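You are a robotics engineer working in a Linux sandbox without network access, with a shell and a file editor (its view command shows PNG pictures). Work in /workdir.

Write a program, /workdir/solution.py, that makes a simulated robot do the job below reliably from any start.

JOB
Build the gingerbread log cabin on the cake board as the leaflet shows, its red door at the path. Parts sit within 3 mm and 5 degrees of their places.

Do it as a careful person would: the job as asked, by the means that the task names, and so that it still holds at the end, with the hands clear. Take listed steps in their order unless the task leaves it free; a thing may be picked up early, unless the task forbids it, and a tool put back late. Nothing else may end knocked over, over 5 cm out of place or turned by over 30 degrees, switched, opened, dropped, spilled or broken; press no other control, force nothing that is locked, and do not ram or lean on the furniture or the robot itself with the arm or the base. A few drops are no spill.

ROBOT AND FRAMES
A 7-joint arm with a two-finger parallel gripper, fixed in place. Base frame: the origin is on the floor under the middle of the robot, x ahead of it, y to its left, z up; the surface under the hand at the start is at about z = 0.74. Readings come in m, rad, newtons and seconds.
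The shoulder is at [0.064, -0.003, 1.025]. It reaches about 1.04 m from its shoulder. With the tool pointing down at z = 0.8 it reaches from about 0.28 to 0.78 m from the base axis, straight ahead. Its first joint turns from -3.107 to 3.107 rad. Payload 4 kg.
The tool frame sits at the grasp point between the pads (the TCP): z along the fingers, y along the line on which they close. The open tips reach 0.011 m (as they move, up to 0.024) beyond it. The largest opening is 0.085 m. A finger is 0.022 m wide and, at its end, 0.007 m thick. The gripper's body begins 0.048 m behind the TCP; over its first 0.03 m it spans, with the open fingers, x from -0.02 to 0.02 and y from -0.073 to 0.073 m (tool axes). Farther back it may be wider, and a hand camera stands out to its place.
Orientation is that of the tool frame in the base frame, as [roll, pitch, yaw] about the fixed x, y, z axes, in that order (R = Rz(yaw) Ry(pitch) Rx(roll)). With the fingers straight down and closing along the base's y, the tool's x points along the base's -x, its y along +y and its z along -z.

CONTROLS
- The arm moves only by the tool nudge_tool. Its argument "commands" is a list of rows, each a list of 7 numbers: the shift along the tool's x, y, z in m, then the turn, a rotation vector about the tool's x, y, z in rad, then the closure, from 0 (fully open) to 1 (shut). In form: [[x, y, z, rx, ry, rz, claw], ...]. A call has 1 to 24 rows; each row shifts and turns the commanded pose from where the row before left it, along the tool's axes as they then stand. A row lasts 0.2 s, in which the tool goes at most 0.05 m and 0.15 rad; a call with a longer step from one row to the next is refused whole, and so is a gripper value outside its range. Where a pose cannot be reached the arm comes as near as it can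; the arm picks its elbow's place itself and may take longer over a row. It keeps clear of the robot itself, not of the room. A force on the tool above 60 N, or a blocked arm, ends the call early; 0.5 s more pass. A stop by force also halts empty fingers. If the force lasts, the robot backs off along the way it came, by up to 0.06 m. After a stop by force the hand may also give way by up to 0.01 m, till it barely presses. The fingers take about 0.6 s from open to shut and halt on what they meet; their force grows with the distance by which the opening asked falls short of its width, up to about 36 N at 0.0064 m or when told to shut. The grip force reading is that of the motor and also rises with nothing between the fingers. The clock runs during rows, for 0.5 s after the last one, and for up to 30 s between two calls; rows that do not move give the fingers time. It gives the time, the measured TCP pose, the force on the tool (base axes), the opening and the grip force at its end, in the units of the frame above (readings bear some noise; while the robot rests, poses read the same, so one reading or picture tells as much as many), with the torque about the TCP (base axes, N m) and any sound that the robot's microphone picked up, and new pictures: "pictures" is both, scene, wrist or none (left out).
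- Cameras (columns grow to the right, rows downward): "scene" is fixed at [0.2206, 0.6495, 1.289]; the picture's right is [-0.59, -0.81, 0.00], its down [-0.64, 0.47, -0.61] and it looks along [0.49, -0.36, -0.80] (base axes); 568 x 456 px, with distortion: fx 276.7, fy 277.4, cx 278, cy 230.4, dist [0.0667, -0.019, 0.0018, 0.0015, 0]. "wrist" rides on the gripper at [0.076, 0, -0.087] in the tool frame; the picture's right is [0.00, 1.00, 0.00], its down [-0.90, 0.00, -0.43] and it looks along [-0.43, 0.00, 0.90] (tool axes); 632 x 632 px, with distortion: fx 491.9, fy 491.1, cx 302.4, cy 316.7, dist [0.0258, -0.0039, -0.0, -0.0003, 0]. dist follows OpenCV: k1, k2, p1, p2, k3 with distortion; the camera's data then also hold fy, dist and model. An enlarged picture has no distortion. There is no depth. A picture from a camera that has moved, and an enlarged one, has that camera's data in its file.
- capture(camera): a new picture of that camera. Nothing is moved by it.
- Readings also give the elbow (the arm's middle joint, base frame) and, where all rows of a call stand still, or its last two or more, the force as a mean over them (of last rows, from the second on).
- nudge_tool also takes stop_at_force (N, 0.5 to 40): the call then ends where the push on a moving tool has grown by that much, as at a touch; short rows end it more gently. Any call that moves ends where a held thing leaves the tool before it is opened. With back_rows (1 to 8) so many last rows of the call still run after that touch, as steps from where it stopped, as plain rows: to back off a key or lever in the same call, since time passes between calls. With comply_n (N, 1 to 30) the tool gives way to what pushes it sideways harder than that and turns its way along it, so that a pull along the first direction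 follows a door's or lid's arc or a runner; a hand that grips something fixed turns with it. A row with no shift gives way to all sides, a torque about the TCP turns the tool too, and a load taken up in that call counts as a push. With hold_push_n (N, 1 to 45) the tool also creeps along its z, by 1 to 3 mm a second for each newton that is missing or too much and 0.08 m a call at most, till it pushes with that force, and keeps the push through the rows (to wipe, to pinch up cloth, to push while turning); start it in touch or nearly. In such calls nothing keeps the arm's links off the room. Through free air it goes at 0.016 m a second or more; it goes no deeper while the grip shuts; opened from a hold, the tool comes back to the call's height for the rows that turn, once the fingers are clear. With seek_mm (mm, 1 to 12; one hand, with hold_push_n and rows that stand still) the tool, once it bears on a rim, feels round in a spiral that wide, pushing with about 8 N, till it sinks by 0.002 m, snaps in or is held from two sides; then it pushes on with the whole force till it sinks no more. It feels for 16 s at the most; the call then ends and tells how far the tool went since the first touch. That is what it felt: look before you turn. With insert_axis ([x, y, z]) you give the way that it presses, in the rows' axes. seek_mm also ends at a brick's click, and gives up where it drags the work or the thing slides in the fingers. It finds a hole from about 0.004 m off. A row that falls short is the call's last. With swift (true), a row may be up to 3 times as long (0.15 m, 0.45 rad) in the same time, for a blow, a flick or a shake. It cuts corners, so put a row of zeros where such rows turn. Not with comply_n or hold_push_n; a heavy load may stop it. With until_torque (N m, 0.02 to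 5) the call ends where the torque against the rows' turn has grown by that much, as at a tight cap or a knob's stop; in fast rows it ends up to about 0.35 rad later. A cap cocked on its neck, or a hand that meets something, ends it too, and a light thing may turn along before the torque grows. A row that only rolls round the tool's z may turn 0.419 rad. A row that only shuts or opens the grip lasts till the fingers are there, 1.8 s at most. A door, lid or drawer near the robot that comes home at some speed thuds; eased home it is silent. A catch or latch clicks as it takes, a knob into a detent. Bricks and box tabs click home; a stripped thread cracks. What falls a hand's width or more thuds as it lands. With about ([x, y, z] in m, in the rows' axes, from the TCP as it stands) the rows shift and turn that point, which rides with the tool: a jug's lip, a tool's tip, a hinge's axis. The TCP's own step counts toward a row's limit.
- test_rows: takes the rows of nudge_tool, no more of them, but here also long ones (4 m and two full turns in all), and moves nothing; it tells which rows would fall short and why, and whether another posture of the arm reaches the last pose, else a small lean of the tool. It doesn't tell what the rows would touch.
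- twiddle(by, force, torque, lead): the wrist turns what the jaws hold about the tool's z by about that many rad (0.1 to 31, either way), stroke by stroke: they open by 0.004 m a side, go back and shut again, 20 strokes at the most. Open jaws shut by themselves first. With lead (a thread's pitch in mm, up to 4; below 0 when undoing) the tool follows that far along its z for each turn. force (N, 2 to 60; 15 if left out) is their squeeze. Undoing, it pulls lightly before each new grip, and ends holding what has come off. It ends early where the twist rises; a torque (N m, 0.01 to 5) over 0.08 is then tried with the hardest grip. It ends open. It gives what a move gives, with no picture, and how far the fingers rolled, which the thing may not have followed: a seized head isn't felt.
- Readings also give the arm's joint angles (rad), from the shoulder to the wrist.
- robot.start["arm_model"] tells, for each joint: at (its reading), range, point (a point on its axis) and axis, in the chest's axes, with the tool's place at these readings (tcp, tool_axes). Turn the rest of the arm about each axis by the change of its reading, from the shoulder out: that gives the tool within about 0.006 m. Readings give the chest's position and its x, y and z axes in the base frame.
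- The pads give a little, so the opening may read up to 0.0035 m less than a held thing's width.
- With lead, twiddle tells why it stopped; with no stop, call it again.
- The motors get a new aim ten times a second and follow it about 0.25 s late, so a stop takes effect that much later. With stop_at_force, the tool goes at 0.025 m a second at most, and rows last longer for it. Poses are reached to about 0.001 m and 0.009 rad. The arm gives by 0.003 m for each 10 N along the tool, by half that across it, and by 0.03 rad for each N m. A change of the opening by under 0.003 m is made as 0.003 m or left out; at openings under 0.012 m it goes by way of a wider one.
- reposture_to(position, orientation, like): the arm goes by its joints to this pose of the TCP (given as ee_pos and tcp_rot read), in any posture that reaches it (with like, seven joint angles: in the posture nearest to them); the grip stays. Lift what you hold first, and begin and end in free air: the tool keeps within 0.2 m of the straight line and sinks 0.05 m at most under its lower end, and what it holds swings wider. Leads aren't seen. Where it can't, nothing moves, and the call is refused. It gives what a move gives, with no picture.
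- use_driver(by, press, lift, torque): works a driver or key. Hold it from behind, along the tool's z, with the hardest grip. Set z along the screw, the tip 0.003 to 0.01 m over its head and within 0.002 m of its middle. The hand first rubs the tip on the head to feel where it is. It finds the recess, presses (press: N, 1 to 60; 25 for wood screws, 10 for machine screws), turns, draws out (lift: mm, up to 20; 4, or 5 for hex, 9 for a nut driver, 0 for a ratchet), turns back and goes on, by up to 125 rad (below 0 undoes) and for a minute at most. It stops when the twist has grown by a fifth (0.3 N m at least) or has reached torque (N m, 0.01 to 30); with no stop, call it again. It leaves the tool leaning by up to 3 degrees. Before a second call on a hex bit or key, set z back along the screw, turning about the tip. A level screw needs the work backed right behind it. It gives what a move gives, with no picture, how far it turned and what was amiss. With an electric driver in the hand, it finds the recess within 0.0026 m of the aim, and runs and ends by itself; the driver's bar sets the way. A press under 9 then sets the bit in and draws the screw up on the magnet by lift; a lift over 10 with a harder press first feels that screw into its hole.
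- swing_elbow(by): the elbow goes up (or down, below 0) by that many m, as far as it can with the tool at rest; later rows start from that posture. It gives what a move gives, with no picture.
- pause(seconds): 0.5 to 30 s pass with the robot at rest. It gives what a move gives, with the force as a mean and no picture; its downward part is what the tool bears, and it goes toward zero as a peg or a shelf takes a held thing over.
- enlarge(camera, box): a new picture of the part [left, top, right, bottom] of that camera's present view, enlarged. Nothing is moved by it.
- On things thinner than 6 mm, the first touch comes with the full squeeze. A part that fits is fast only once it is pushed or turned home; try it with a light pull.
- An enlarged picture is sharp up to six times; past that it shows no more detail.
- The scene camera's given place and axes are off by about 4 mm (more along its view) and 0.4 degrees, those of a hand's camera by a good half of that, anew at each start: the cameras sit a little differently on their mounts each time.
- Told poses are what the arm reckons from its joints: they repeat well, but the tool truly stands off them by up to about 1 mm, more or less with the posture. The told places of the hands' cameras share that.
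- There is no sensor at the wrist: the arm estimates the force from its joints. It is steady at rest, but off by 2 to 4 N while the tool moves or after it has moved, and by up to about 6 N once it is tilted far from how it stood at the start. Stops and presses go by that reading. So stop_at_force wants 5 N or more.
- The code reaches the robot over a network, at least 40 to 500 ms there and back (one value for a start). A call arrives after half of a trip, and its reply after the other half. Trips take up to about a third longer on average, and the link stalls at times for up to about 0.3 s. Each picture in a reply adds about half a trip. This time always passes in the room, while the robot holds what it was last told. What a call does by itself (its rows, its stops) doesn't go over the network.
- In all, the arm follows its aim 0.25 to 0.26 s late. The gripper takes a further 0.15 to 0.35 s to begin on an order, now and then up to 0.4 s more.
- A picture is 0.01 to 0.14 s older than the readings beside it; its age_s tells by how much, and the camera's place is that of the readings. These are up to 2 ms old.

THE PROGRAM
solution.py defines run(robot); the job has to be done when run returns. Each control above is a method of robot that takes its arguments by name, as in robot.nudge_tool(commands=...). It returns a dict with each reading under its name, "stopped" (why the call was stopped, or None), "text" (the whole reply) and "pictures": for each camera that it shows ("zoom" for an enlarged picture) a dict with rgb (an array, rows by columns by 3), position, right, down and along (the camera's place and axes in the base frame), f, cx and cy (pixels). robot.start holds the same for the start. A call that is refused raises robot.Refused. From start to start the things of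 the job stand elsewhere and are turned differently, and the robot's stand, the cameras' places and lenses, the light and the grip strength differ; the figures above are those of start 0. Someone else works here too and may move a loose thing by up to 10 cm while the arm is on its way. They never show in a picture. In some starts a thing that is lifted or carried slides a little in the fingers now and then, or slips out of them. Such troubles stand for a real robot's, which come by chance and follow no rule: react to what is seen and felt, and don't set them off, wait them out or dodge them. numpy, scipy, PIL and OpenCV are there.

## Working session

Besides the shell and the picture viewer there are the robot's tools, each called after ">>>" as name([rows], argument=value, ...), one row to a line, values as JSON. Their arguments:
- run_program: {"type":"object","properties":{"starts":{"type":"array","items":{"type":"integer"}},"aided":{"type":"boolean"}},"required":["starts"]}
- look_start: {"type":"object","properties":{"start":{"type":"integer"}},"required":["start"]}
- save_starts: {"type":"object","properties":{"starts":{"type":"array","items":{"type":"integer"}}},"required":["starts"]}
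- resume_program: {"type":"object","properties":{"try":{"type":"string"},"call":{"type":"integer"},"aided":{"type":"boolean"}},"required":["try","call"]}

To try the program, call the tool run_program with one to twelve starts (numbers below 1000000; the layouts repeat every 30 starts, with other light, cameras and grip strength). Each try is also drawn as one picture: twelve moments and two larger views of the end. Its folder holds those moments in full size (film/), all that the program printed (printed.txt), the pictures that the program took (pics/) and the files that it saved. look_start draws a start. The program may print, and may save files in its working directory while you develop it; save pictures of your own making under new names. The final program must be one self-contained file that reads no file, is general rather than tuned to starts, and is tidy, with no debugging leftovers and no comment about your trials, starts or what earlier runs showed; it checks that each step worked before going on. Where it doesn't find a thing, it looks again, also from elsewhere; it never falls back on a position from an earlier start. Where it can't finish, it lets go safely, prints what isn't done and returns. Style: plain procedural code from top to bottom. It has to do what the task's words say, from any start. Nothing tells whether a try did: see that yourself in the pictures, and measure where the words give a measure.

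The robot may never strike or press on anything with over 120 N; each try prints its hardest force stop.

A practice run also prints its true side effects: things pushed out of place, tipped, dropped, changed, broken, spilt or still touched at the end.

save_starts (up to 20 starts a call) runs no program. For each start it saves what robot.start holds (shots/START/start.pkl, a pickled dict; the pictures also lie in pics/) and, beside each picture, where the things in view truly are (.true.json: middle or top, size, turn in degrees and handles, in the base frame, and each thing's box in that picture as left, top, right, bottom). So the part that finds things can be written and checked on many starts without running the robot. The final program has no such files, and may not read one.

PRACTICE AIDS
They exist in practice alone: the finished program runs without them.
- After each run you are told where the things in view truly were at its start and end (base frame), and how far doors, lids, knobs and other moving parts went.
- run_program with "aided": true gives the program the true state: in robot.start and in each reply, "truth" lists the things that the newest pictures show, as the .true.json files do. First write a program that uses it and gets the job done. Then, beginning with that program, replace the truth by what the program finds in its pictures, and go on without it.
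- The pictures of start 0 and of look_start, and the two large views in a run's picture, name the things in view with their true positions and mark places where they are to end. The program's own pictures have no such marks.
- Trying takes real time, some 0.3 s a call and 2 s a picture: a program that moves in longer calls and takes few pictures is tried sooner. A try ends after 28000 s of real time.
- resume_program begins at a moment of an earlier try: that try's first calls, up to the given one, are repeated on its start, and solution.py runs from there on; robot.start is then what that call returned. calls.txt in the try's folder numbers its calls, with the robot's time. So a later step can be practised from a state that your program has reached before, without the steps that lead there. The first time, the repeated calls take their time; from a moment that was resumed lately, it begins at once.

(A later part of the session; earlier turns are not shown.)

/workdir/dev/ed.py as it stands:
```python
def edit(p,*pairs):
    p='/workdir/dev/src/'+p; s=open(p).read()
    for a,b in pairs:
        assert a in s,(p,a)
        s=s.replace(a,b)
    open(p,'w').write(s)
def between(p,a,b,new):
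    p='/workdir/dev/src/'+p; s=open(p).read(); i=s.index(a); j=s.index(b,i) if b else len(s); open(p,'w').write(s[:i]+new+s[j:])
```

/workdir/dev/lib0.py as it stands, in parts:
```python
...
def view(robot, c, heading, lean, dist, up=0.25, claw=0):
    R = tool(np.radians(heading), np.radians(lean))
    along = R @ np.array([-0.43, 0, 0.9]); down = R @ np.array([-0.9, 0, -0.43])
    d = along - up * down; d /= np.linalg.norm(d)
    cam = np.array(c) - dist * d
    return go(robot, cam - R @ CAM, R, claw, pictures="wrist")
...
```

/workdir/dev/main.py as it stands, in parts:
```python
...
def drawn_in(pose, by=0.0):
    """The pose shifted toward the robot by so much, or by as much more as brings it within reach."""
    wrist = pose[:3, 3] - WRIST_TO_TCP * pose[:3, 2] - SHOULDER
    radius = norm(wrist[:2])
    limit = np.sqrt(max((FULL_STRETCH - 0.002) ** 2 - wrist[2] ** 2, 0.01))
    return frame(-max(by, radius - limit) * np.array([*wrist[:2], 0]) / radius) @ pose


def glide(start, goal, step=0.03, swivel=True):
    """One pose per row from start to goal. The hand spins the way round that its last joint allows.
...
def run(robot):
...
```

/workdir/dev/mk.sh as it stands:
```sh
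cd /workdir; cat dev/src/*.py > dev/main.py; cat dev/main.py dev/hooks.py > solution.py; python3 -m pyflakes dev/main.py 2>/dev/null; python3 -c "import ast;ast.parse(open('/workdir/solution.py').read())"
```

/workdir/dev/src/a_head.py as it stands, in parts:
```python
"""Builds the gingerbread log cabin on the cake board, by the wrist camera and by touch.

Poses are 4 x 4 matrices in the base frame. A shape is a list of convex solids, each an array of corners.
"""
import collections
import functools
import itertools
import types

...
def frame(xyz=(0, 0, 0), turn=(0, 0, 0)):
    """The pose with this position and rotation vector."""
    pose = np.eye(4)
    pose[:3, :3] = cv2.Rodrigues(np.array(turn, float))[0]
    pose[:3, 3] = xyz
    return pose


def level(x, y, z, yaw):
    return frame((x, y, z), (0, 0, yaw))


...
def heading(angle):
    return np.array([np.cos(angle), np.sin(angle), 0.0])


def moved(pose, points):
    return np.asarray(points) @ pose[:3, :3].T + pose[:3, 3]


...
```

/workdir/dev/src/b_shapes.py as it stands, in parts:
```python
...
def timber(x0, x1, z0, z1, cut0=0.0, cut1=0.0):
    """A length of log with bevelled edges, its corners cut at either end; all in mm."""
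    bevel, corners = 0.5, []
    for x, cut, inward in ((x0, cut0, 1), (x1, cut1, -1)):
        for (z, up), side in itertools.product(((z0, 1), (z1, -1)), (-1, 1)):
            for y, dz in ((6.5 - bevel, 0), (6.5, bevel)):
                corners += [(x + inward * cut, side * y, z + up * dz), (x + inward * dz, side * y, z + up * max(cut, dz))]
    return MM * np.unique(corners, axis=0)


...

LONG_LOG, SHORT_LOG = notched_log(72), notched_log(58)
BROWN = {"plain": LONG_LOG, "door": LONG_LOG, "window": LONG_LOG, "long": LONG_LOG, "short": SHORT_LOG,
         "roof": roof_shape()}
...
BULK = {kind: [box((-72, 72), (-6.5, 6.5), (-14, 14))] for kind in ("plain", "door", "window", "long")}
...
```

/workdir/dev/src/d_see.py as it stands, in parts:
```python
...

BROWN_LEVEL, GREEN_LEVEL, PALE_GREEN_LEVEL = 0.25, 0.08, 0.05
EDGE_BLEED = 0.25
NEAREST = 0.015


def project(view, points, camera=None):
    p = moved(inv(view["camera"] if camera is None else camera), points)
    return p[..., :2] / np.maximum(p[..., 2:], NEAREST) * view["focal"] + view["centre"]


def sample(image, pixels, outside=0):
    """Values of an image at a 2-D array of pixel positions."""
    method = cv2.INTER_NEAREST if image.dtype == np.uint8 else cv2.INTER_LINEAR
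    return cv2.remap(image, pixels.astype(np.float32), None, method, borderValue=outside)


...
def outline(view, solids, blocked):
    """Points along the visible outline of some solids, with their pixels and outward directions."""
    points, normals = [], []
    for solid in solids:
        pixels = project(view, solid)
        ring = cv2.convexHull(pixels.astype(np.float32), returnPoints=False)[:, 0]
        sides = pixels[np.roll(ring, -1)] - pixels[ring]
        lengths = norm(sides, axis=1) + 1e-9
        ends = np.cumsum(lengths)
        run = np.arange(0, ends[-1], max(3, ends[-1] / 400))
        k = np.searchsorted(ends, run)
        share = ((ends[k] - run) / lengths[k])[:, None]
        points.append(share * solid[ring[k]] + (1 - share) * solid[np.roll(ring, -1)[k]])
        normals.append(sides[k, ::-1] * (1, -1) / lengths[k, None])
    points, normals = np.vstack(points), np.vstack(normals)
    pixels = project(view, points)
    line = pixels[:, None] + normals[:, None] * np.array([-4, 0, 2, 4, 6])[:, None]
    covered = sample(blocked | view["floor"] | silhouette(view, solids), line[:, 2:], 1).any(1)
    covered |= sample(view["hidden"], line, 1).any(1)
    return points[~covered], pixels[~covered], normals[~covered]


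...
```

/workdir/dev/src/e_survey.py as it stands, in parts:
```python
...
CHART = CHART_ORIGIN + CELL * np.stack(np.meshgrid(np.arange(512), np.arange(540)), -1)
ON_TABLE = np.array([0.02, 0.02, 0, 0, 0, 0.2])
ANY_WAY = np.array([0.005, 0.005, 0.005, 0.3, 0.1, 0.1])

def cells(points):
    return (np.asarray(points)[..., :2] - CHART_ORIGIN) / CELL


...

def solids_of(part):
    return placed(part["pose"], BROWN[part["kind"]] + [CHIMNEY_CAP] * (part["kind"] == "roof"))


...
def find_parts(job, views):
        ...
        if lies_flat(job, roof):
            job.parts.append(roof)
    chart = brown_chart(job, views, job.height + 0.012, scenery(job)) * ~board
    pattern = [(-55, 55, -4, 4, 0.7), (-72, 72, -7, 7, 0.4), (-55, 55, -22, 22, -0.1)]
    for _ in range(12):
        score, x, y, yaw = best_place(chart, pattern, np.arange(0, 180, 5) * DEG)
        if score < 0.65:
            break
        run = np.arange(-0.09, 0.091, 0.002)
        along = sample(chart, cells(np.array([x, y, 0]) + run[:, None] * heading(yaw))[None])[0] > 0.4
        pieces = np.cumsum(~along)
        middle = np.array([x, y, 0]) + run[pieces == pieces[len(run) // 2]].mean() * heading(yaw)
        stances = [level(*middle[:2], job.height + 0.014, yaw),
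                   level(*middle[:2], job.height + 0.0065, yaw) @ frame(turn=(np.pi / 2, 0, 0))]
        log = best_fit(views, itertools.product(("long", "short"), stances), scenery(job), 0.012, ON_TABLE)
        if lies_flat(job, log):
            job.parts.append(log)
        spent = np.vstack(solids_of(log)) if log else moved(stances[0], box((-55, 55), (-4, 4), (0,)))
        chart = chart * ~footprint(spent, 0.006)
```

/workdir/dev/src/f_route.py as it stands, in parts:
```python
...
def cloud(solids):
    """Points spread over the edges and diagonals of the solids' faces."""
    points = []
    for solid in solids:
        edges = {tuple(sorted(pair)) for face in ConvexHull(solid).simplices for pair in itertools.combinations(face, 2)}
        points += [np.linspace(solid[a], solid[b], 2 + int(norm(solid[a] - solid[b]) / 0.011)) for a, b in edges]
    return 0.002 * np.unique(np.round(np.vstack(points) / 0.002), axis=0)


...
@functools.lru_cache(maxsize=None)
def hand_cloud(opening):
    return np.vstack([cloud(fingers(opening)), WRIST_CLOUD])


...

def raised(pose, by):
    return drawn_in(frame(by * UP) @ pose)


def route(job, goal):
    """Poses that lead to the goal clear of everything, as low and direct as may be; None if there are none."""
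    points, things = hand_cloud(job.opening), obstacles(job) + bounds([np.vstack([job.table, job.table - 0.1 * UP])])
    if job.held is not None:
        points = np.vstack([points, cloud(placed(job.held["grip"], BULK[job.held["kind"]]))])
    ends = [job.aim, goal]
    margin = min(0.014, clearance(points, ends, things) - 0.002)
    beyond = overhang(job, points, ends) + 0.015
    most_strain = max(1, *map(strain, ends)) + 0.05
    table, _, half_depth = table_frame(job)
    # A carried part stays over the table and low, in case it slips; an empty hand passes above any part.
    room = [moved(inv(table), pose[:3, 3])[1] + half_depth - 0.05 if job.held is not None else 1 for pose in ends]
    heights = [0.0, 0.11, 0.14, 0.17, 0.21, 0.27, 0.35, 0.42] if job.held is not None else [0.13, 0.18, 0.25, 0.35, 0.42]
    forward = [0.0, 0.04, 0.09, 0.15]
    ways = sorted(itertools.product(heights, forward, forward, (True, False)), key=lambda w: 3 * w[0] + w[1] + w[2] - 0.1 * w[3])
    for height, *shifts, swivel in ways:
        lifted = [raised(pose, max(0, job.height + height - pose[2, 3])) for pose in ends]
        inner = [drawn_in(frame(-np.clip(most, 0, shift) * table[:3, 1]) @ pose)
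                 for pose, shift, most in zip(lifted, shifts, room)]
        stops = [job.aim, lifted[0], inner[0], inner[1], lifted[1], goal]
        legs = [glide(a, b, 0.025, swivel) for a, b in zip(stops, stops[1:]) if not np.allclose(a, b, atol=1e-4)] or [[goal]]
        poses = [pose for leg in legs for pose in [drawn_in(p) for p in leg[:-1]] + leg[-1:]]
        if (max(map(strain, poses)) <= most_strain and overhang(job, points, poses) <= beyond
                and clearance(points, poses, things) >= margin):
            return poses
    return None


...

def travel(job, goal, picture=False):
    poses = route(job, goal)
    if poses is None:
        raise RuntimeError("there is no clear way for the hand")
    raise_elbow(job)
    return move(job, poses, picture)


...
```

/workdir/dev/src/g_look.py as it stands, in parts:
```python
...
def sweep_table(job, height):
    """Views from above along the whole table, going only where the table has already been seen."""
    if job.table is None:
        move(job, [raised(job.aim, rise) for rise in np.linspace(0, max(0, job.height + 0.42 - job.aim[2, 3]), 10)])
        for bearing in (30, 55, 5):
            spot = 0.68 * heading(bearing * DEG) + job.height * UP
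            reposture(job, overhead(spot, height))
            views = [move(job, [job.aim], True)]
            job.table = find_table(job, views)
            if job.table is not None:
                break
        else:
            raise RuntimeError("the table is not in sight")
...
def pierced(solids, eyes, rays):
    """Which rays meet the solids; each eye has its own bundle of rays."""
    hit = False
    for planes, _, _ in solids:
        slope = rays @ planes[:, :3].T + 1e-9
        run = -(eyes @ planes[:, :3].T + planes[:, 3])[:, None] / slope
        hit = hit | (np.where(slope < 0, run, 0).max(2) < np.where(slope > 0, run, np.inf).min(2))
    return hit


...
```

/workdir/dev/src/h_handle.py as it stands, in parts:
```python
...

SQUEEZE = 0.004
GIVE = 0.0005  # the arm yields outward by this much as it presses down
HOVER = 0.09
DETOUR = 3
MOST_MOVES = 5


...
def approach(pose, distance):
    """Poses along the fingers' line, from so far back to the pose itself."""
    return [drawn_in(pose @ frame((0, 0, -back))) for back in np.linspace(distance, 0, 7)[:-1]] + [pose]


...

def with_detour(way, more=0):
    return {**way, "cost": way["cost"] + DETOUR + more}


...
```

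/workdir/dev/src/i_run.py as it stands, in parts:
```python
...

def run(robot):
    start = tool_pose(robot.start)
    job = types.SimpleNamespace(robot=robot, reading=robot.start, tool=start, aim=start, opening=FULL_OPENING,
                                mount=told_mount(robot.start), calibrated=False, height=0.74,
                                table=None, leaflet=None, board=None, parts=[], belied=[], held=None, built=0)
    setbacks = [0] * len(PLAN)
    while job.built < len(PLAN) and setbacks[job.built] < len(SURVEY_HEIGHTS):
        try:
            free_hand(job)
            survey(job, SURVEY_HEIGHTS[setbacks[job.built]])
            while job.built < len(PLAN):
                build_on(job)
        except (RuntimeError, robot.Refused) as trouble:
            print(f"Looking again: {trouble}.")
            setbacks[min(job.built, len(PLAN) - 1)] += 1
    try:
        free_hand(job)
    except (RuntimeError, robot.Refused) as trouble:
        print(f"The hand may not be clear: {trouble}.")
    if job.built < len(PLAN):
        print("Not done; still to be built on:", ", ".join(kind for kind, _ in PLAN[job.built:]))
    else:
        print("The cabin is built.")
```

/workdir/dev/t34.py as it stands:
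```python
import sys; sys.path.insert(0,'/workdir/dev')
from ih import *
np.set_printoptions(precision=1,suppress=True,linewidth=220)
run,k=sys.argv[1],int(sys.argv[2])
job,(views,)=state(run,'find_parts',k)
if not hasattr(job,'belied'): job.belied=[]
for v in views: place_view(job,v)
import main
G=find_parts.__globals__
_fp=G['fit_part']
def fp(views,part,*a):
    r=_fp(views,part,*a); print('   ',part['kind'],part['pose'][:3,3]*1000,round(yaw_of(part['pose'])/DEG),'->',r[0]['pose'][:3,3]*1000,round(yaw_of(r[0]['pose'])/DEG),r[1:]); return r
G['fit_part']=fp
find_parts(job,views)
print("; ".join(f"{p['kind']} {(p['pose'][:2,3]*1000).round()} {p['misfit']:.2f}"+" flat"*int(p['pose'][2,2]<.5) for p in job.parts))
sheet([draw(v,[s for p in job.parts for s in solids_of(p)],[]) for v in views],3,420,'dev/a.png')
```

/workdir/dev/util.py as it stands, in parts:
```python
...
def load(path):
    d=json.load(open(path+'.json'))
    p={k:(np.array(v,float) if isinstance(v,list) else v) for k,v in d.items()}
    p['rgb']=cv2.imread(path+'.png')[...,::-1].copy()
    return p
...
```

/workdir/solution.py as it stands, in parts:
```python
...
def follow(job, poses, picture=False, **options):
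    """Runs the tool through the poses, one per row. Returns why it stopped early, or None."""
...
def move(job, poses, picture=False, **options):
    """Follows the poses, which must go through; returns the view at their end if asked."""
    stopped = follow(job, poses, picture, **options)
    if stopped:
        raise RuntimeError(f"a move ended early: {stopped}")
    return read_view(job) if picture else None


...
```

>>> run_program(starts=[104,134,164], aided=true)

```text
start 104: the program ran to its end; ended at 372 s after 122 calls; force stops 0; side effects: none; picture: runs/029_start104/film.png
truly, at the start (base frame, m): cake board middle [0.582, 0.188, 0.764], turned -60.0 degrees; door log middle [0.423, 0.341, 0.754], turned -45.0 degrees; long log middle [0.764, -0.132, 0.754], turned 144.0 degrees; short log middle [0.402, 0.561, 0.754], turned 91.0 degrees; window log middle [0.419, 0.393, 0.754], turned -45.0 degrees; short log middle [0.885, -0.084, 0.754], turned 33.0 degrees; window log middle [0.504, 0.487, 0.754], turned -127.0 degrees; cabin roof middle [0.774, 0.04, 0.784], turned 168.0 degrees; cabin leaflet middle [0.744, 0.323, 0.888], turned -45.0 degrees
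truly, at the end (base frame, m): cake board middle [0.582, 0.188, 0.764], turned -60.0 degrees; door log middle [0.552, 0.17, 0.766], turned 120.0 degrees; long log middle [0.614, 0.206, 0.766], turned -60.0 degrees; short log middle [0.558, 0.231, 0.78], turned 30.0 degrees; window log middle [0.613, 0.205, 0.794], turned 120.0 degrees; window log middle [0.552, 0.17, 0.794], turned 120.0 degrees; cabin roof middle [0.583, 0.187, 0.838], turned 120.0 degrees; cabin leaflet middle [0.744, 0.323, 0.888], turned -45.0 degrees
The cabin is built.

start 134: the program ran to its end; ended at 424 s after 140 calls; force stops 0; side effects: none; picture: runs/029_start134/film.png
truly, at the start (base frame, m): cake board middle [0.582, 0.188, 0.764], turned -60.0 degrees; door log middle [0.423, 0.341, 0.754], turned -45.0 degrees; long log middle [0.764, -0.132, 0.754], turned 144.0 degrees; short log middle [0.402, 0.561, 0.754], turned 91.0 degrees; window log middle [0.419, 0.393, 0.754], turned -45.0 degrees; short log middle [0.885, -0.084, 0.754], turned 33.0 degrees; window log middle [0.504, 0.487, 0.754], turned -127.0 degrees; cabin roof middle [0.774, 0.04, 0.784], turned 168.0 degrees; cabin leaflet middle [0.744, 0.323, 0.888], turned -45.0 degrees
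truly, at the end (base frame, m): cake board middle [0.582, 0.188, 0.764], turned -60.0 degrees; door log middle [0.552, 0.169, 0.766], turned 120.0 degrees; long log middle [0.614, 0.206, 0.766], turned -60.0 degrees; short log middle [0.557, 0.23, 0.78], turned 30.0 degrees; window log middle [0.613, 0.204, 0.794], turned -60.0 degrees; short log middle [0.607, 0.144, 0.78], turned -150.0 degrees; window log middle [0.552, 0.169, 0.794], turned 120.0 degrees; cabin roof middle [0.583, 0.186, 0.838], turned 120.0 degrees; cabin leaflet middle [0.744, 0.323, 0.888], turned -45.0 degrees
Looking again: a move ended early: stopped in row 4: the held thing left the tool; the commanded pose is now the measured one.
The cabin is built.

start 164: the program ran to its end; ended at 357 s after 118 calls; force stops 0; side effects: none; picture: runs/029_start164/film.png
truly, at the start (base frame, m): cake board middle [0.582, 0.187, 0.764], turned -60.0 degrees; door log middle [0.423, 0.341, 0.754], turned -45.0 degrees; long log middle [0.764, -0.132, 0.754], turned 144.0 degrees; short log middle [0.402, 0.561, 0.754], turned 91.0 degrees; window log middle [0.419, 0.393, 0.754], turned -45.0 degrees; short log middle [0.885, -0.084, 0.754], turned 33.0 degrees; window log middle [0.504, 0.487, 0.754], turned -127.0 degrees; cabin roof middle [0.774, 0.04, 0.784], turned 168.0 degrees; cabin leaflet middle [0.744, 0.322, 0.888], turned -45.0 degrees
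truly, at the end (base frame, m): cake board middle [0.582, 0.187, 0.764], turned -60.0 degrees; door log middle [0.55, 0.17, 0.766], turned 120.0 degrees; long log middle [0.613, 0.205, 0.766], turned -60.0 degrees; short log middle [0.557, 0.231, 0.78], turned 30.0 degrees; window log middle [0.612, 0.204, 0.794], turned 120.0 degrees; window log middle [0.551, 0.169, 0.794], turned 120.0 degrees; cabin roof middle [0.581, 0.187, 0.838], turned 120.0 degrees; cabin leaflet middle [0.744, 0.322, 0.888], turned -45.0 degrees
The cabin is built.
```

```bash
cd /workdir; for s in 104 134 164; do grep -h TIP runs/029_start$s/log.txt; grep -v "joints\|elbow" runs/029_start$s/log.txt | grep -A7 "next 1" | cut -c1-190 | head -20; grep -B3 RAISED runs/029_start$s/log.txt | cut -c1-150; done; python3 dev/final.py runs/029_*
```

```text
[  0/p 0    0s] TIP [-0.008]
[ 36/p17   64s] == next 1 window MOVE cost 9.5 pitch 0 skew [16. -0. -0.] open 26
[ 38/p18   68s]   changes 0 mm2 245/26
[ 42/p19   72s]   picked: moved [-0.4  1.5  0. ] off plan [-0.1  0.   0.5]mm [0. 0. 0.]deg width 0.0129 0.0129 force 13.7 [-0.5, -2.7, -2.1] 314/42
[ 46/p19   80s]   lowered to 2.0 off [-0.   0.2] force [-0.8, -3.4, 8.6] [0.653, 0.942, -0.595, 1.496, 0.618, 0.901, 1.436]
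[ 48/p19   82s] == next 1 door final cost 1.1 pitch 0 skew [0. 0. 0.] open 20
[ 50/p20   84s]   changes 0 mm2 453/0
[ 54/p21   88s]   picked: moved [ 0.9 -0.6 -0. ] off plan [-0.4  0.  -0.1]mm [ 0.  -0.2  0. ]deg width 0.0129 0.0129 force 14.4 [0.8, -0.7, -0.4] 350/0
[ 56/p22   94s]   in hand [-0.  -0.1 -0.9]mm [ 0.  -0.4  0. ]deg 135/3 TRUE [0.1 0.6 0.4] tilt 0
[ 56/p22   94s]   cabin [-0.8 -0.1  0.2]mm [0.  0.1 0.1]deg 465/8
[ 58/p22   97s]   lowered to -1.3 off [0.2 0.3] force [1.1, -1.0, 2.7] [0.773, 0.915, 0.777, 1.597, -0.754, 0.953, -0.785]
[ 61/p23  100s]   seated [-0.  -0.   1.9]mm [ 0.1 -2.3  0.1]deg 343/0 1
[ 61/p23  101s] == next 2 short final cost 0.6 pitch 0 skew [0. 0. 0.] open 29
[  0/p 0    0s] TIP [-0.008]
[ 29/p13   51s] == next 1 window MOVE cost 7.8 pitch 0 skew [0. 0. 0.] open 20
[ 30/p14   53s]   changes 0 mm2 431/0
[ 34/p15   57s]   picked: moved [-0.3  0.7 -0. ] off plan [-0.6  0.  -0. ]mm [ 0.  -0.1  0. ]deg width 0.0127 0.0127 force 14.3 [1.5, 0.2, -0.3] 378/0
[ 37/p15   64s]   lowered to 0.1 off [0.6 0.2] force [1.2, 0.8, 3.3] [1.178, 0.852, 0.346, 1.518, -0.353, 0.833, -0.967]
[ 39/p15   65s] == next 1 door final cost 1.1 pitch 0 skew [0. 0. 0.] open 20
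[ 41/p16   68s]   changes 0 mm2 446/0
[ 45/p17   72s]   picked: moved [ 0.6 -0.3  0. ] off plan [-0.5  0.   0.2]mm [ 0. -0.  0.]deg width 0.0123 0.0123 force 14.8 [1.8, 0.4, 0.6] 353/0
[ 47/p18   78s]   in hand [-0.1  0.1 -0.4]mm [ 0.  -0.5  0.2]deg 137/2 TRUE [1.  0.5 1.2] tilt 0
[ 47/p18   78s]   cabin [-0.8 -0.1 -0.3]mm [-0.  0. -0.]deg 449/3
[ 49/p18   81s]   lowered to 0.1 off [0.6 0.3] force [-0.1, 1.5, 3.5] [0.677, 0.864, 0.595, 1.592, -0.592, 0.878, -0.906]
[ 52/p19   84s]   seated [ 0.4 -0.2  1.5]mm [-0.  -2.   0.2]deg 339/0 1
[ 52/p19   85s] == next 2 short final cost 0.6 pitch 0 skew [0. 0. 0.] open 29
[ 66/p24  105s]   changes 0 mm2 315/2
[ 70/p25  110s]   picked: moved [1.7 0.  0. ] off plan [-0.8  0.  -0.2]mm [ 0.   0.2 -0. ]deg width 0.0127 0.0127 force 14.3 [0.7, 0.2, -0.7] 306/0
[ 71/p25  111s] STOPPED stopped in row 4: the held thing left the tool [1.2, 0.1, 1.0] 0.0085 [0.8557, -0.1021, 0.8493]
[ 71/p25  111s] RAISED in move : a move ended early: stopped in row 4: the held thing left the tool; the commanded pose is now the measured one
[  0/p 0    0s] TIP [-0.008]
[ 34/p17   60s] == next 1 window MOVE cost 7.8 pitch 0 skew [0. 0. 0.] open 20
[ 35/p18   63s]   changes 0 mm2 439/0
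[ 39/p19   67s]   picked: moved [ 0.6 -0.1  0. ] off plan [-0.5  0.   0.6]mm [ 0.  -0.1  0. ]deg width 0.0128 0.0128 force 10.0 [-2.4, 0.1, -2.1] 390/0
[ 42/p19   74s]   lowered to 0.0 off [0.  0.3] force [-2.7, 1.7, 2.2] [1.08, 0.822, 0.164, 1.538, -0.169, 0.794, -1.096]
[ 44/p19   75s] == next 1 door final cost 1.1 pitch 0 skew [0. 0. 0.] open 20
[ 46/p20   78s]   changes 0 mm2 457/0
[ 50/p21   82s]   picked: moved [ 0.5 -0.1 -0. ] off plan [0.3 0.  0.5]mm [ 0.  -0.1  0. ]deg width 0.0128 0.0128 force 9.3 [-0.8, -0.2, -2.2] 345/0
[ 52/p22   88s]   in hand [-0.1 -0.2 -0.4]mm [-0.  -0.4 -0. ]deg 142/1 TRUE [-0.2 -0.2 -0.3] tilt 0
[ 52/p22   88s]   cabin [-0.6 -0.3 -0.7]mm [0.  0.1 0. ]deg 504/0
[ 54/p22   91s]   lowered to 0.2 off [-0.1  0.4] force [-2.0, 0.7, 2.7] [0.579, 0.822, 0.415, 1.588, -0.421, 0.824, -1.051]
[ 57/p23   94s]   seated [-0.4  0.   1.6]mm [ 0.  -2.1 -0.2]deg 349/2 1
[ 57/p23   95s] == next 2 short final cost 0.6 pitch 0 skew [0. 0. 0.] open 29
029_start104 levels [0.5 0.9] [0.5 0.9] [0.7 0.2] [1.4 0.4] max 1.4
029_start134 levels [0.9 0.6] [ 0.9 -0.5] [ 1.5 -0.3] [ 2.2 -0.1] max 2.2
029_start164 levels [-0.7 -0.2] [-0.7 -0.2] [ 0.2 -0.7] [-0.5 -0.9] max 1.5
```

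```bash
cd /workdir; python3 - <<'EOF'
import pickle,glob,numpy as np
o=[]
for f in sorted(glob.glob('runs/02[5-9]_*/rec.pkl')+glob.glob('runs/01[5-8]_*/rec.pkl')):
    r=pickle.load(open(f,'rb'))[2]; p=r['ee_pos']; o.append((round(float(np.degrees(np.arctan2(p[1],p[0])))),round(float(np.hypot(p[0],p[1])),2),round(p[2],2)))
print(sorted(set(o)))
EOF
sh dev/mk.sh; awk 'length>120{print FILENAME":"FNR": "length}' dev/src/*.py; python3 -m pyflakes dev/main.py 2>&1 | head; python3 - <<'EOF'
import ast,re
s=open('/workdir/dev/main.py').read(); t=ast.parse(s)
names=[n.name for n in t.body if isinstance(n,ast.FunctionDef)]+[x.id for n in t.body if isinstance(n,ast.Assign) for tg in n.targets for x in ast.walk(tg) if isinstance(x,ast.Name)]
print('unused',[n for n in names if len(re.findall(r'\b'+n+r'\b',s))<2])
print('no doc',[n.name for n in t.body if isinstance(n,ast.FunctionDef) and not ast.get_docstring(n)])
for n in t.body:
    if isinstance(n,ast.FunctionDef):
        st={x.id for x in ast.walk(n) if isinstance(x,ast.Name) and isinstance(x.ctx,ast.Store)}|{a.arg for a in n.args.args}; ld={x.id for x in ast.walk(n) if isinstance(x,ast.Name) and isinstance(x.ctx,ast.Load)}
        if st-ld-{'_'}: print(n.name,st-ld-{'_'})
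        sh=st&set(names)
        if sh: print('shadow',n.name,sh)
EOF
```

```text
[(-23, 0.54, 1.02), (-20, 0.54, 1.04), (-16, 0.46, 1.05), (-11, 0.46, 1.07), (-10, 0.48, 1.04), (-8, 0.54, 1.0), (-7, 0.49, 1.03), (-7, 0.54, 1.01), (-6, 0.46, 1.03), (-4, 0.46, 1.05), (-4, 0.46, 1.06), (2, 0.46, 1.07), (5, 0.54, 1.0), (7, 0.46, 1.04), (7, 0.46, 1.06), (7, 0.54, 1.0), (8, 0.54, 0.99), (11, 0.46, 1.05), (11, 0.46, 1.08), (11, 0.47, 1.04), (12, 0.47, 1.05), (13, 0.46, 1.08), (17, 0.46, 1.07), (17, 0.54, 0.99), (18, 0.46, 1.08), (19, 0.46, 1.06), (26, 0.46, 1.08), (30, 0.46, 0.99), (31, 0.54, 1.01), (31, 0.54, 1.03), (33, 0.51, 1.08), (33, 0.54, 0.98), (36, 0.46, 1.01), (40, 0.44, 1.04), (40, 0.46, 1.07), (41, 0.48, 1.06), (43, 0.46, 1.08), (45, 0.47, 1.02), (47, 0.46, 0.99), (47, 0.47, 1.05), (49, 0.46, 0.99), (50, 0.43, 1.05), (55, 0.46, 1.05), (58, 0.46, 1.07), (59, 0.46, 0.99), (59, 0.46, 1.04), (59, 0.46, 1.07), (59, 0.51, 0.98), (60, 0.46, 1.09), (60, 0.48, 1.05), (62, 0.47, 1.01), (67, 0.46, 1.01), (74, 0.46, 0.99), (77, 0.46, 0.99), (77, 0.46, 1.08), (83, 0.46, 1.06), (86, 0.38, 1.07)]
dev/src/b_shapes.py:9: 122
dev/src/f_route.py:7: 121
dev/src/f_route.py:75: 121
dev/src/f_route.py:77: 129
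dev/src/f_route.py:83: 125
dev/src/h_handle.py:98: 121
dev/src/h_handle.py:126: 131
dev/src/h_handle.py:173: 126
dev/src/h_handle.py:213: 121
dev/src/h_handle.py:275: 134
dev/src/h_handle.py:302: 121
python3.13: No module named pyflakes
unused []
no doc ['level', 'turn_of', 'yaw_of', 'wrapped', 'heading', 'moved', 'placed', 'tool_pose', 'project', 'cells', 'solids_of', 'hand_cloud', 'raised', 'travel', 'cabin_top', 'set_opening', 'check_grip', 'cheapest', 'with_detour', 'run']
shadow outline {'run'}
shadow find_parts {'run'}
shadow pierced {'run'}
```

```bash
cd /workdir; python3 - <<'EOF'
import pickle,glob,numpy as np
o=[]
for f in sorted(glob.glob('runs/02[5-9]_*/rec.pkl')+glob.glob('runs/01[5-8]_*/rec.pkl')):
    r=pickle.load(open(f,'rb'))[2]; s=r['pictures']['scene']; p=np.array(s['position']); a=np.array(s['along']); q=p+a*(.74-p[2])/a[2]
    o.append((round(float(np.degrees(np.arctan2(q[1],q[0])))),round(float(np.hypot(q[0],q[1])),2)))
print(sorted(set(o)))
EOF
```

```text
[(2, 0.49), (4, 0.61), (10, 0.93), (11, 0.34), (12, 0.55), (13, 0.53), (13, 0.62), (15, 0.35), (17, 0.57), (17, 0.76), (18, 0.52), (19, 0.33), (19, 0.55), (20, 0.63), (21, 0.25), (22, 0.52), (22, 0.9), (23, 0.64), (26, 0.48), (26, 0.54), (26, 0.75), (26, 0.76), (26, 0.92), (27, 0.95), (28, 0.79), (29, 0.55), (29, 0.71), (29, 0.78), (29, 0.81), (30, 0.39), (31, 0.62), (32, 0.45), (32, 0.72), (33, 0.39), (34, 0.68), (36, 0.41), (36, 0.69), (39, 0.28), (39, 0.45), (39, 1.65), (40, 0.35), (40, 0.43), (40, 0.51), (41, 0.39), (41, 0.92), (42, 0.53), (44, 0.37), (46, 0.96), (48, 0.48), (48, 0.8), (53, 0.55), (53, 2.0), (55, 0.86), (58, 1.43), (60, 3.06), (61, 0.52), (61, 1.66), (67, 0.64), (75, 0.3)]
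```

```bash
cd /workdir; cat > /tmp/e1.py <<'EOF'
import sys; sys.path.insert(0,'/workdir/dev')
from ed import *
edit('a_head.py',
('''"""Builds the gingerbread log cabin on the cake board, by the wrist camera and by touch.

Poses are 4 x 4 matrices in the base frame. A shape is a list of convex solids, each an array of corners.
"""''','''"""Builds the gingerbread log cabin on the cake board, by the wrist camera and by touch.

The hand looks over the table and fits the outlines of the board and the parts to what it sees. It then takes the
parts in the leaflet's order, lowers each into its notches and looks whether it sits. A step that fails raises
RuntimeError; the hand then puts down what it holds, looks over the table again and goes on from there.

Poses are 4 x 4 matrices in the base frame. A shape is a list of convex solids, each an array of corners.
"""'''),
('''def level(x, y, z, yaw):
''','''def level(x, y, z, yaw):
    """The upright pose with this position and heading."""
'''),
('''def moved(pose, points):
''','''def moved(pose, points):
    """Points given in a pose's own frame, in the frame that the pose is given in."""
'''))
edit('b_shapes.py',
('''                corners += [(x + inward * cut, side * y, z + up * dz), (x + inward * dz, side * y, z + up * max(cut, dz))]
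''','''                corners.append((x + inward * cut, side * y, z + up * dz))
                corners.append((x + inward * dz, side * y, z + up * max(cut, dz)))
'''),
('''LONG_LOG, SHORT_LOG =''','''# BROWN is each kind of part's gingerbread, whose outline is sought in pictures; BULK is the room that it takes.
# A "long" log is one that is not yet known to be the plain, the door or a window log.
LONG_LOG, SHORT_LOG ='''))
edit('d_see.py',
('''BROWN_LEVEL, GREEN_LEVEL, PALE_GREEN_LEVEL = 0.25, 0.08, 0.05
EDGE_BLEED = 0.25
NEAREST = 0.015
''','''# Colours are measured as logarithms of ratios, which do not change with the brightness.
BROWN_LEVEL, GREEN_LEVEL, PALE_GREEN_LEVEL = 0.25, 0.08, 0.05
EDGE_BLEED = 0.25  # pixels by which a bright ground eats into a darker edge
NEAREST = 0.015
'''),
('''def project(view, points, camera=None):
''','''def project(view, points, camera=None):
    """The pixel positions of points in a view."""
'''),
('''        run = np.arange(0, ends[-1], max(3, ends[-1] / 400))
        k = np.searchsorted(ends, run)
        share = ((ends[k] - run) / lengths[k])[:, None]
''','''        marks = np.arange(0, ends[-1], max(3, ends[-1] / 400))
        k = np.searchsorted(ends, marks)
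        share = ((ends[k] - marks) / lengths[k])[:, None]
'''))
edit('e_survey.py',
('''ON_TABLE = np''','''# How far a pose may be off along and about its axes, for a thing that rests on the table and for one that may not.
ON_TABLE = np'''),
('''def cells(points):
''','''def cells(points):
    """Where points lie on the chart."""
'''),
('''def solids_of(part):
''','''def solids_of(part):
    """What a part hides from view."""
'''),
('''        run = np.arange(-0.09, 0.091, 0.002)
        along = sample(chart, cells(np.array([x, y, 0]) + run[:, None] * heading(yaw))[None])[0] > 0.4
        pieces = np.cumsum(~along)
        middle = np.array([x, y, 0]) + run[pieces == pieces[len(run) // 2]].mean() * heading(yaw)
''','''        line = np.array([x, y, 0]) + np.arange(-0.09, 0.091, 0.002)[:, None] * heading(yaw)
        pieces = np.cumsum(sample(chart, cells(line)[None])[0] <= 0.4)
        middle = line[pieces == pieces[len(line) // 2]].mean(0)
'''))
edit('f_route.py',
('''        edges = {tuple(sorted(pair)) for face in ConvexHull(solid).simplices for pair in itertools.combinations(face, 2)}
''','''        edges = {pair for face in ConvexHull(solid).simplices for pair in itertools.combinations(sorted(face), 2)}
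'''),
('''def hand_cloud(opening):
''','''def hand_cloud(opening):
    """Points over the fingers, the camera and the wrist, in the tool frame."""
'''),
('''def raised(pose, by):
''','''def raised(pose, by):
    """The pose so much higher, kept within reach."""
'''),
('''    heights = [0.0, 0.11, 0.14, 0.17, 0.21, 0.27, 0.35, 0.42] if job.held is not None else [0.13, 0.18, 0.25, 0.35, 0.42]
    forward = [0.0, 0.04, 0.09, 0.15]
    ways = sorted(itertools.product(heights, forward, forward, (True, False)), key=lambda w: 3 * w[0] + w[1] + w[2] - 0.1 * w[3])
''','''    heights = ([0.13, 0.18, 0.25] if job.held is None else [0.0, 0.11, 0.14, 0.17, 0.21, 0.27]) + [0.35, 0.42]
    forward = [0.0, 0.04, 0.09, 0.15]
    ways = sorted(itertools.product(heights, forward, forward, (True, False)),
                  key=lambda way: 3 * way[0] + way[1] + way[2] - 0.1 * way[3])
'''),
('''        legs = [glide(a, b, 0.025, swivel) for a, b in zip(stops, stops[1:]) if not np.allclose(a, b, atol=1e-4)] or [[goal]]
        poses = [pose for leg in legs for pose in [drawn_in(p) for p in leg[:-1]] + leg[-1:]]
''','''        legs = [glide(a, b, 0.025, swivel) for a, b in zip(stops, stops[1:]) if not np.allclose(a, b, atol=1e-4)]
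        poses = [pose for leg in legs for pose in [drawn_in(p) for p in leg[:-1]] + leg[-1:]] or [goal]
'''),
('''def travel(job, goal, picture=False):
''','''def travel(job, goal, picture=False):
    """Takes the hand to the goal by a clear way; returns the view from there if asked."""
'''))
edit('g_look.py',
('(30, 55, 5):','(30, 55, 5, 80, -20):'),
('''        run = -(eyes''','''        reach = -(eyes'''),
('np.where(slope < 0, run, 0).max(2) < np.where(slope > 0, run, np.inf)','np.where(slope < 0, reach, 0).max(2) < np.where(slope > 0, reach, np.inf)'))
EOF
python3 /tmp/e1.py; for n in 98 126 173 213 275 302; do sed -n "${n}p" dev/src/h_handle.py; done
```

```text
        if np.all(np.abs(moved(level(x, y, 0, yaw) @ stance, corners))[:, :2] < (half_length - 0.03, half_depth - 0.02)):
    points = np.vstack([moved(pose, hand_cloud(way["opening"])) for pose in approach(way["part"]["pose"] @ way["closing"], HOVER)])
    job.held = {"kind": part["kind"], "taken": grip, "grip": grip, "width": job.reading["grip_width"], "from": fitted["pose"]}
    heights = [*np.linspace(start, end, int((start - end) / 0.002) + 2)[1:], end, *np.arange(end, -0.002, 0.004), -0.002]
        move(job, glide(job.aim, raised(tool, 0.032), 0.015) + [raised(tool, 0.024), raised(tool, 0.018)] + [raised(tool, 0.018)] * 2)
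    """The best next move for a part: into its place, else to a handier spot. A log on its side is stood on end first."""
```

```bash
cd /workdir; cat > /tmp/e1.py <<'EOF'
import sys; sys.path.insert(0,'/workdir/dev')
from ed import *
edit('h_handle.py',
('''SQUEEZE = 0.004
GIVE = 0.0005  # the arm yields outward by this much as it presses down
HOVER = 0.09
DETOUR = 3
MOST_MOVES = 5
''','''SQUEEZE = 0.004  # the fingers are asked to close by this much beyond a part's width
GIVE = 0.0005  # the arm yields outward by this much as it presses down
HOVER = 0.09  # the hand looks at a part from this far back before it takes it
DETOUR = 3  # the cost of setting a part down and taking it anew
MOST_MOVES = 5
'''),
('''        if np.all(np.abs(moved(level(x, y, 0, yaw) @ stance, corners))[:, :2] < (half_length - 0.03, half_depth - 0.02)):
''','''        extent = np.abs(moved(level(x, y, 0, yaw) @ stance, corners)).max(0)
        if extent[0] < half_length - 0.03 and extent[1] < half_depth - 0.02:
'''),
('''    points = np.vstack([moved(pose, hand_cloud(way["opening"])) for pose in approach(way["part"]["pose"] @ way["closing"], HOVER)])
''','''    poses = approach(way["part"]["pose"] @ way["closing"], HOVER)
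    points = np.vstack([moved(pose, hand_cloud(way["opening"])) for pose in poses])
'''),
('''    job.held = {"kind": part["kind"], "taken": grip, "grip": grip, "width": job.reading["grip_width"], "from": fitted["pose"]}
''','''    job.held = {"kind": part["kind"], "from": fitted["pose"], "width": job.reading["grip_width"],
                "taken": grip, "grip": grip}
'''),
('''    heights = [*np.linspace(start, end, int((start - end) / 0.002) + 2)[1:], end, *np.arange(end, -0.002, 0.004), -0.002]
    follow(job, [raised(tool, height) for height in heights], stop_at_force=force)
''','''    down = np.linspace(start, end, int((start - end) / 0.002) + 2)[1:]
    heights = [*down, end, *np.arange(end, -0.002, 0.004), -0.002]
    follow(job, [raised(tool, height) for height in heights], stop_at_force=force)
'''),
('''        move(job, glide(job.aim, raised(tool, 0.032), 0.015) + [raised(tool, 0.024), raised(tool, 0.018)] + [raised(tool, 0.018)] * 2)
''','''        move(job, glide(job.aim, raised(tool, 0.032), 0.015) + [raised(tool, 0.024)] + [raised(tool, 0.018)] * 3)
'''),
('''    """The best next move for a part: into its place, else to a handier spot. A log on its side is stood on end first."""
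''','''    """The best next move for a part: into its place, else to a handier spot. A log on its side is stood on end."""
'''),
('''def with_detour(way, more=0):
''','''def with_detour(way, more=0):
    """The way, with the cost of the further move that it makes necessary."""
'''))
edit('i_run.py',('''def run(robot):
''','''def run(robot):
    """Builds the cabin, looking over the table anew after each setback."""
'''))
EOF
python3 /tmp/e1.py; sh dev/mk.sh; awk 'length>120{print FILENAME":"FNR": "length}' dev/src/*.py; python3 -c "import ast;ast.parse(open('solution.py').read())"; python3 dev/t34.py 027_start63 0 | tail -1; cat dev/mk.sh; sed -n 1,12p dev/src/b_shapes.py
```

```text
roof [843.  91.] 0.15; long [751.  23.] 0.04; long [568. 447.] 0.10; long [484. 388.] 0.09; short [965. 144.] 0.01; long [367. 434.] 0.15; short [491. 554.] 0.00
cd /workdir; cat dev/src/*.py > dev/main.py; cat dev/main.py dev/hooks.py > solution.py; python3 -m pyflakes dev/main.py 2>/dev/null; python3 -c "import ast;ast.parse(open('/workdir/solution.py').read())"
# ---------------------------------------------------------------- the things and the hand

def timber(x0, x1, z0, z1, cut0=0.0, cut1=0.0):
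    """A length of log with bevelled edges, its corners cut at either end; all in mm."""
    bevel, corners = 0.5, []
    for x, cut, inward in ((x0, cut0, 1), (x1, cut1, -1)):
        for (z, up), side in itertools.product(((z0, 1), (z1, -1)), (-1, 1)):
            for y, dz in ((6.5 - bevel, 0), (6.5, bevel)):
                corners.append((x + inward * cut, side * y, z + up * dz))
                corners.append((x + inward * dz, side * y, z + up * max(cut, dz)))
    return MM * np.unique(corners, axis=0)
```

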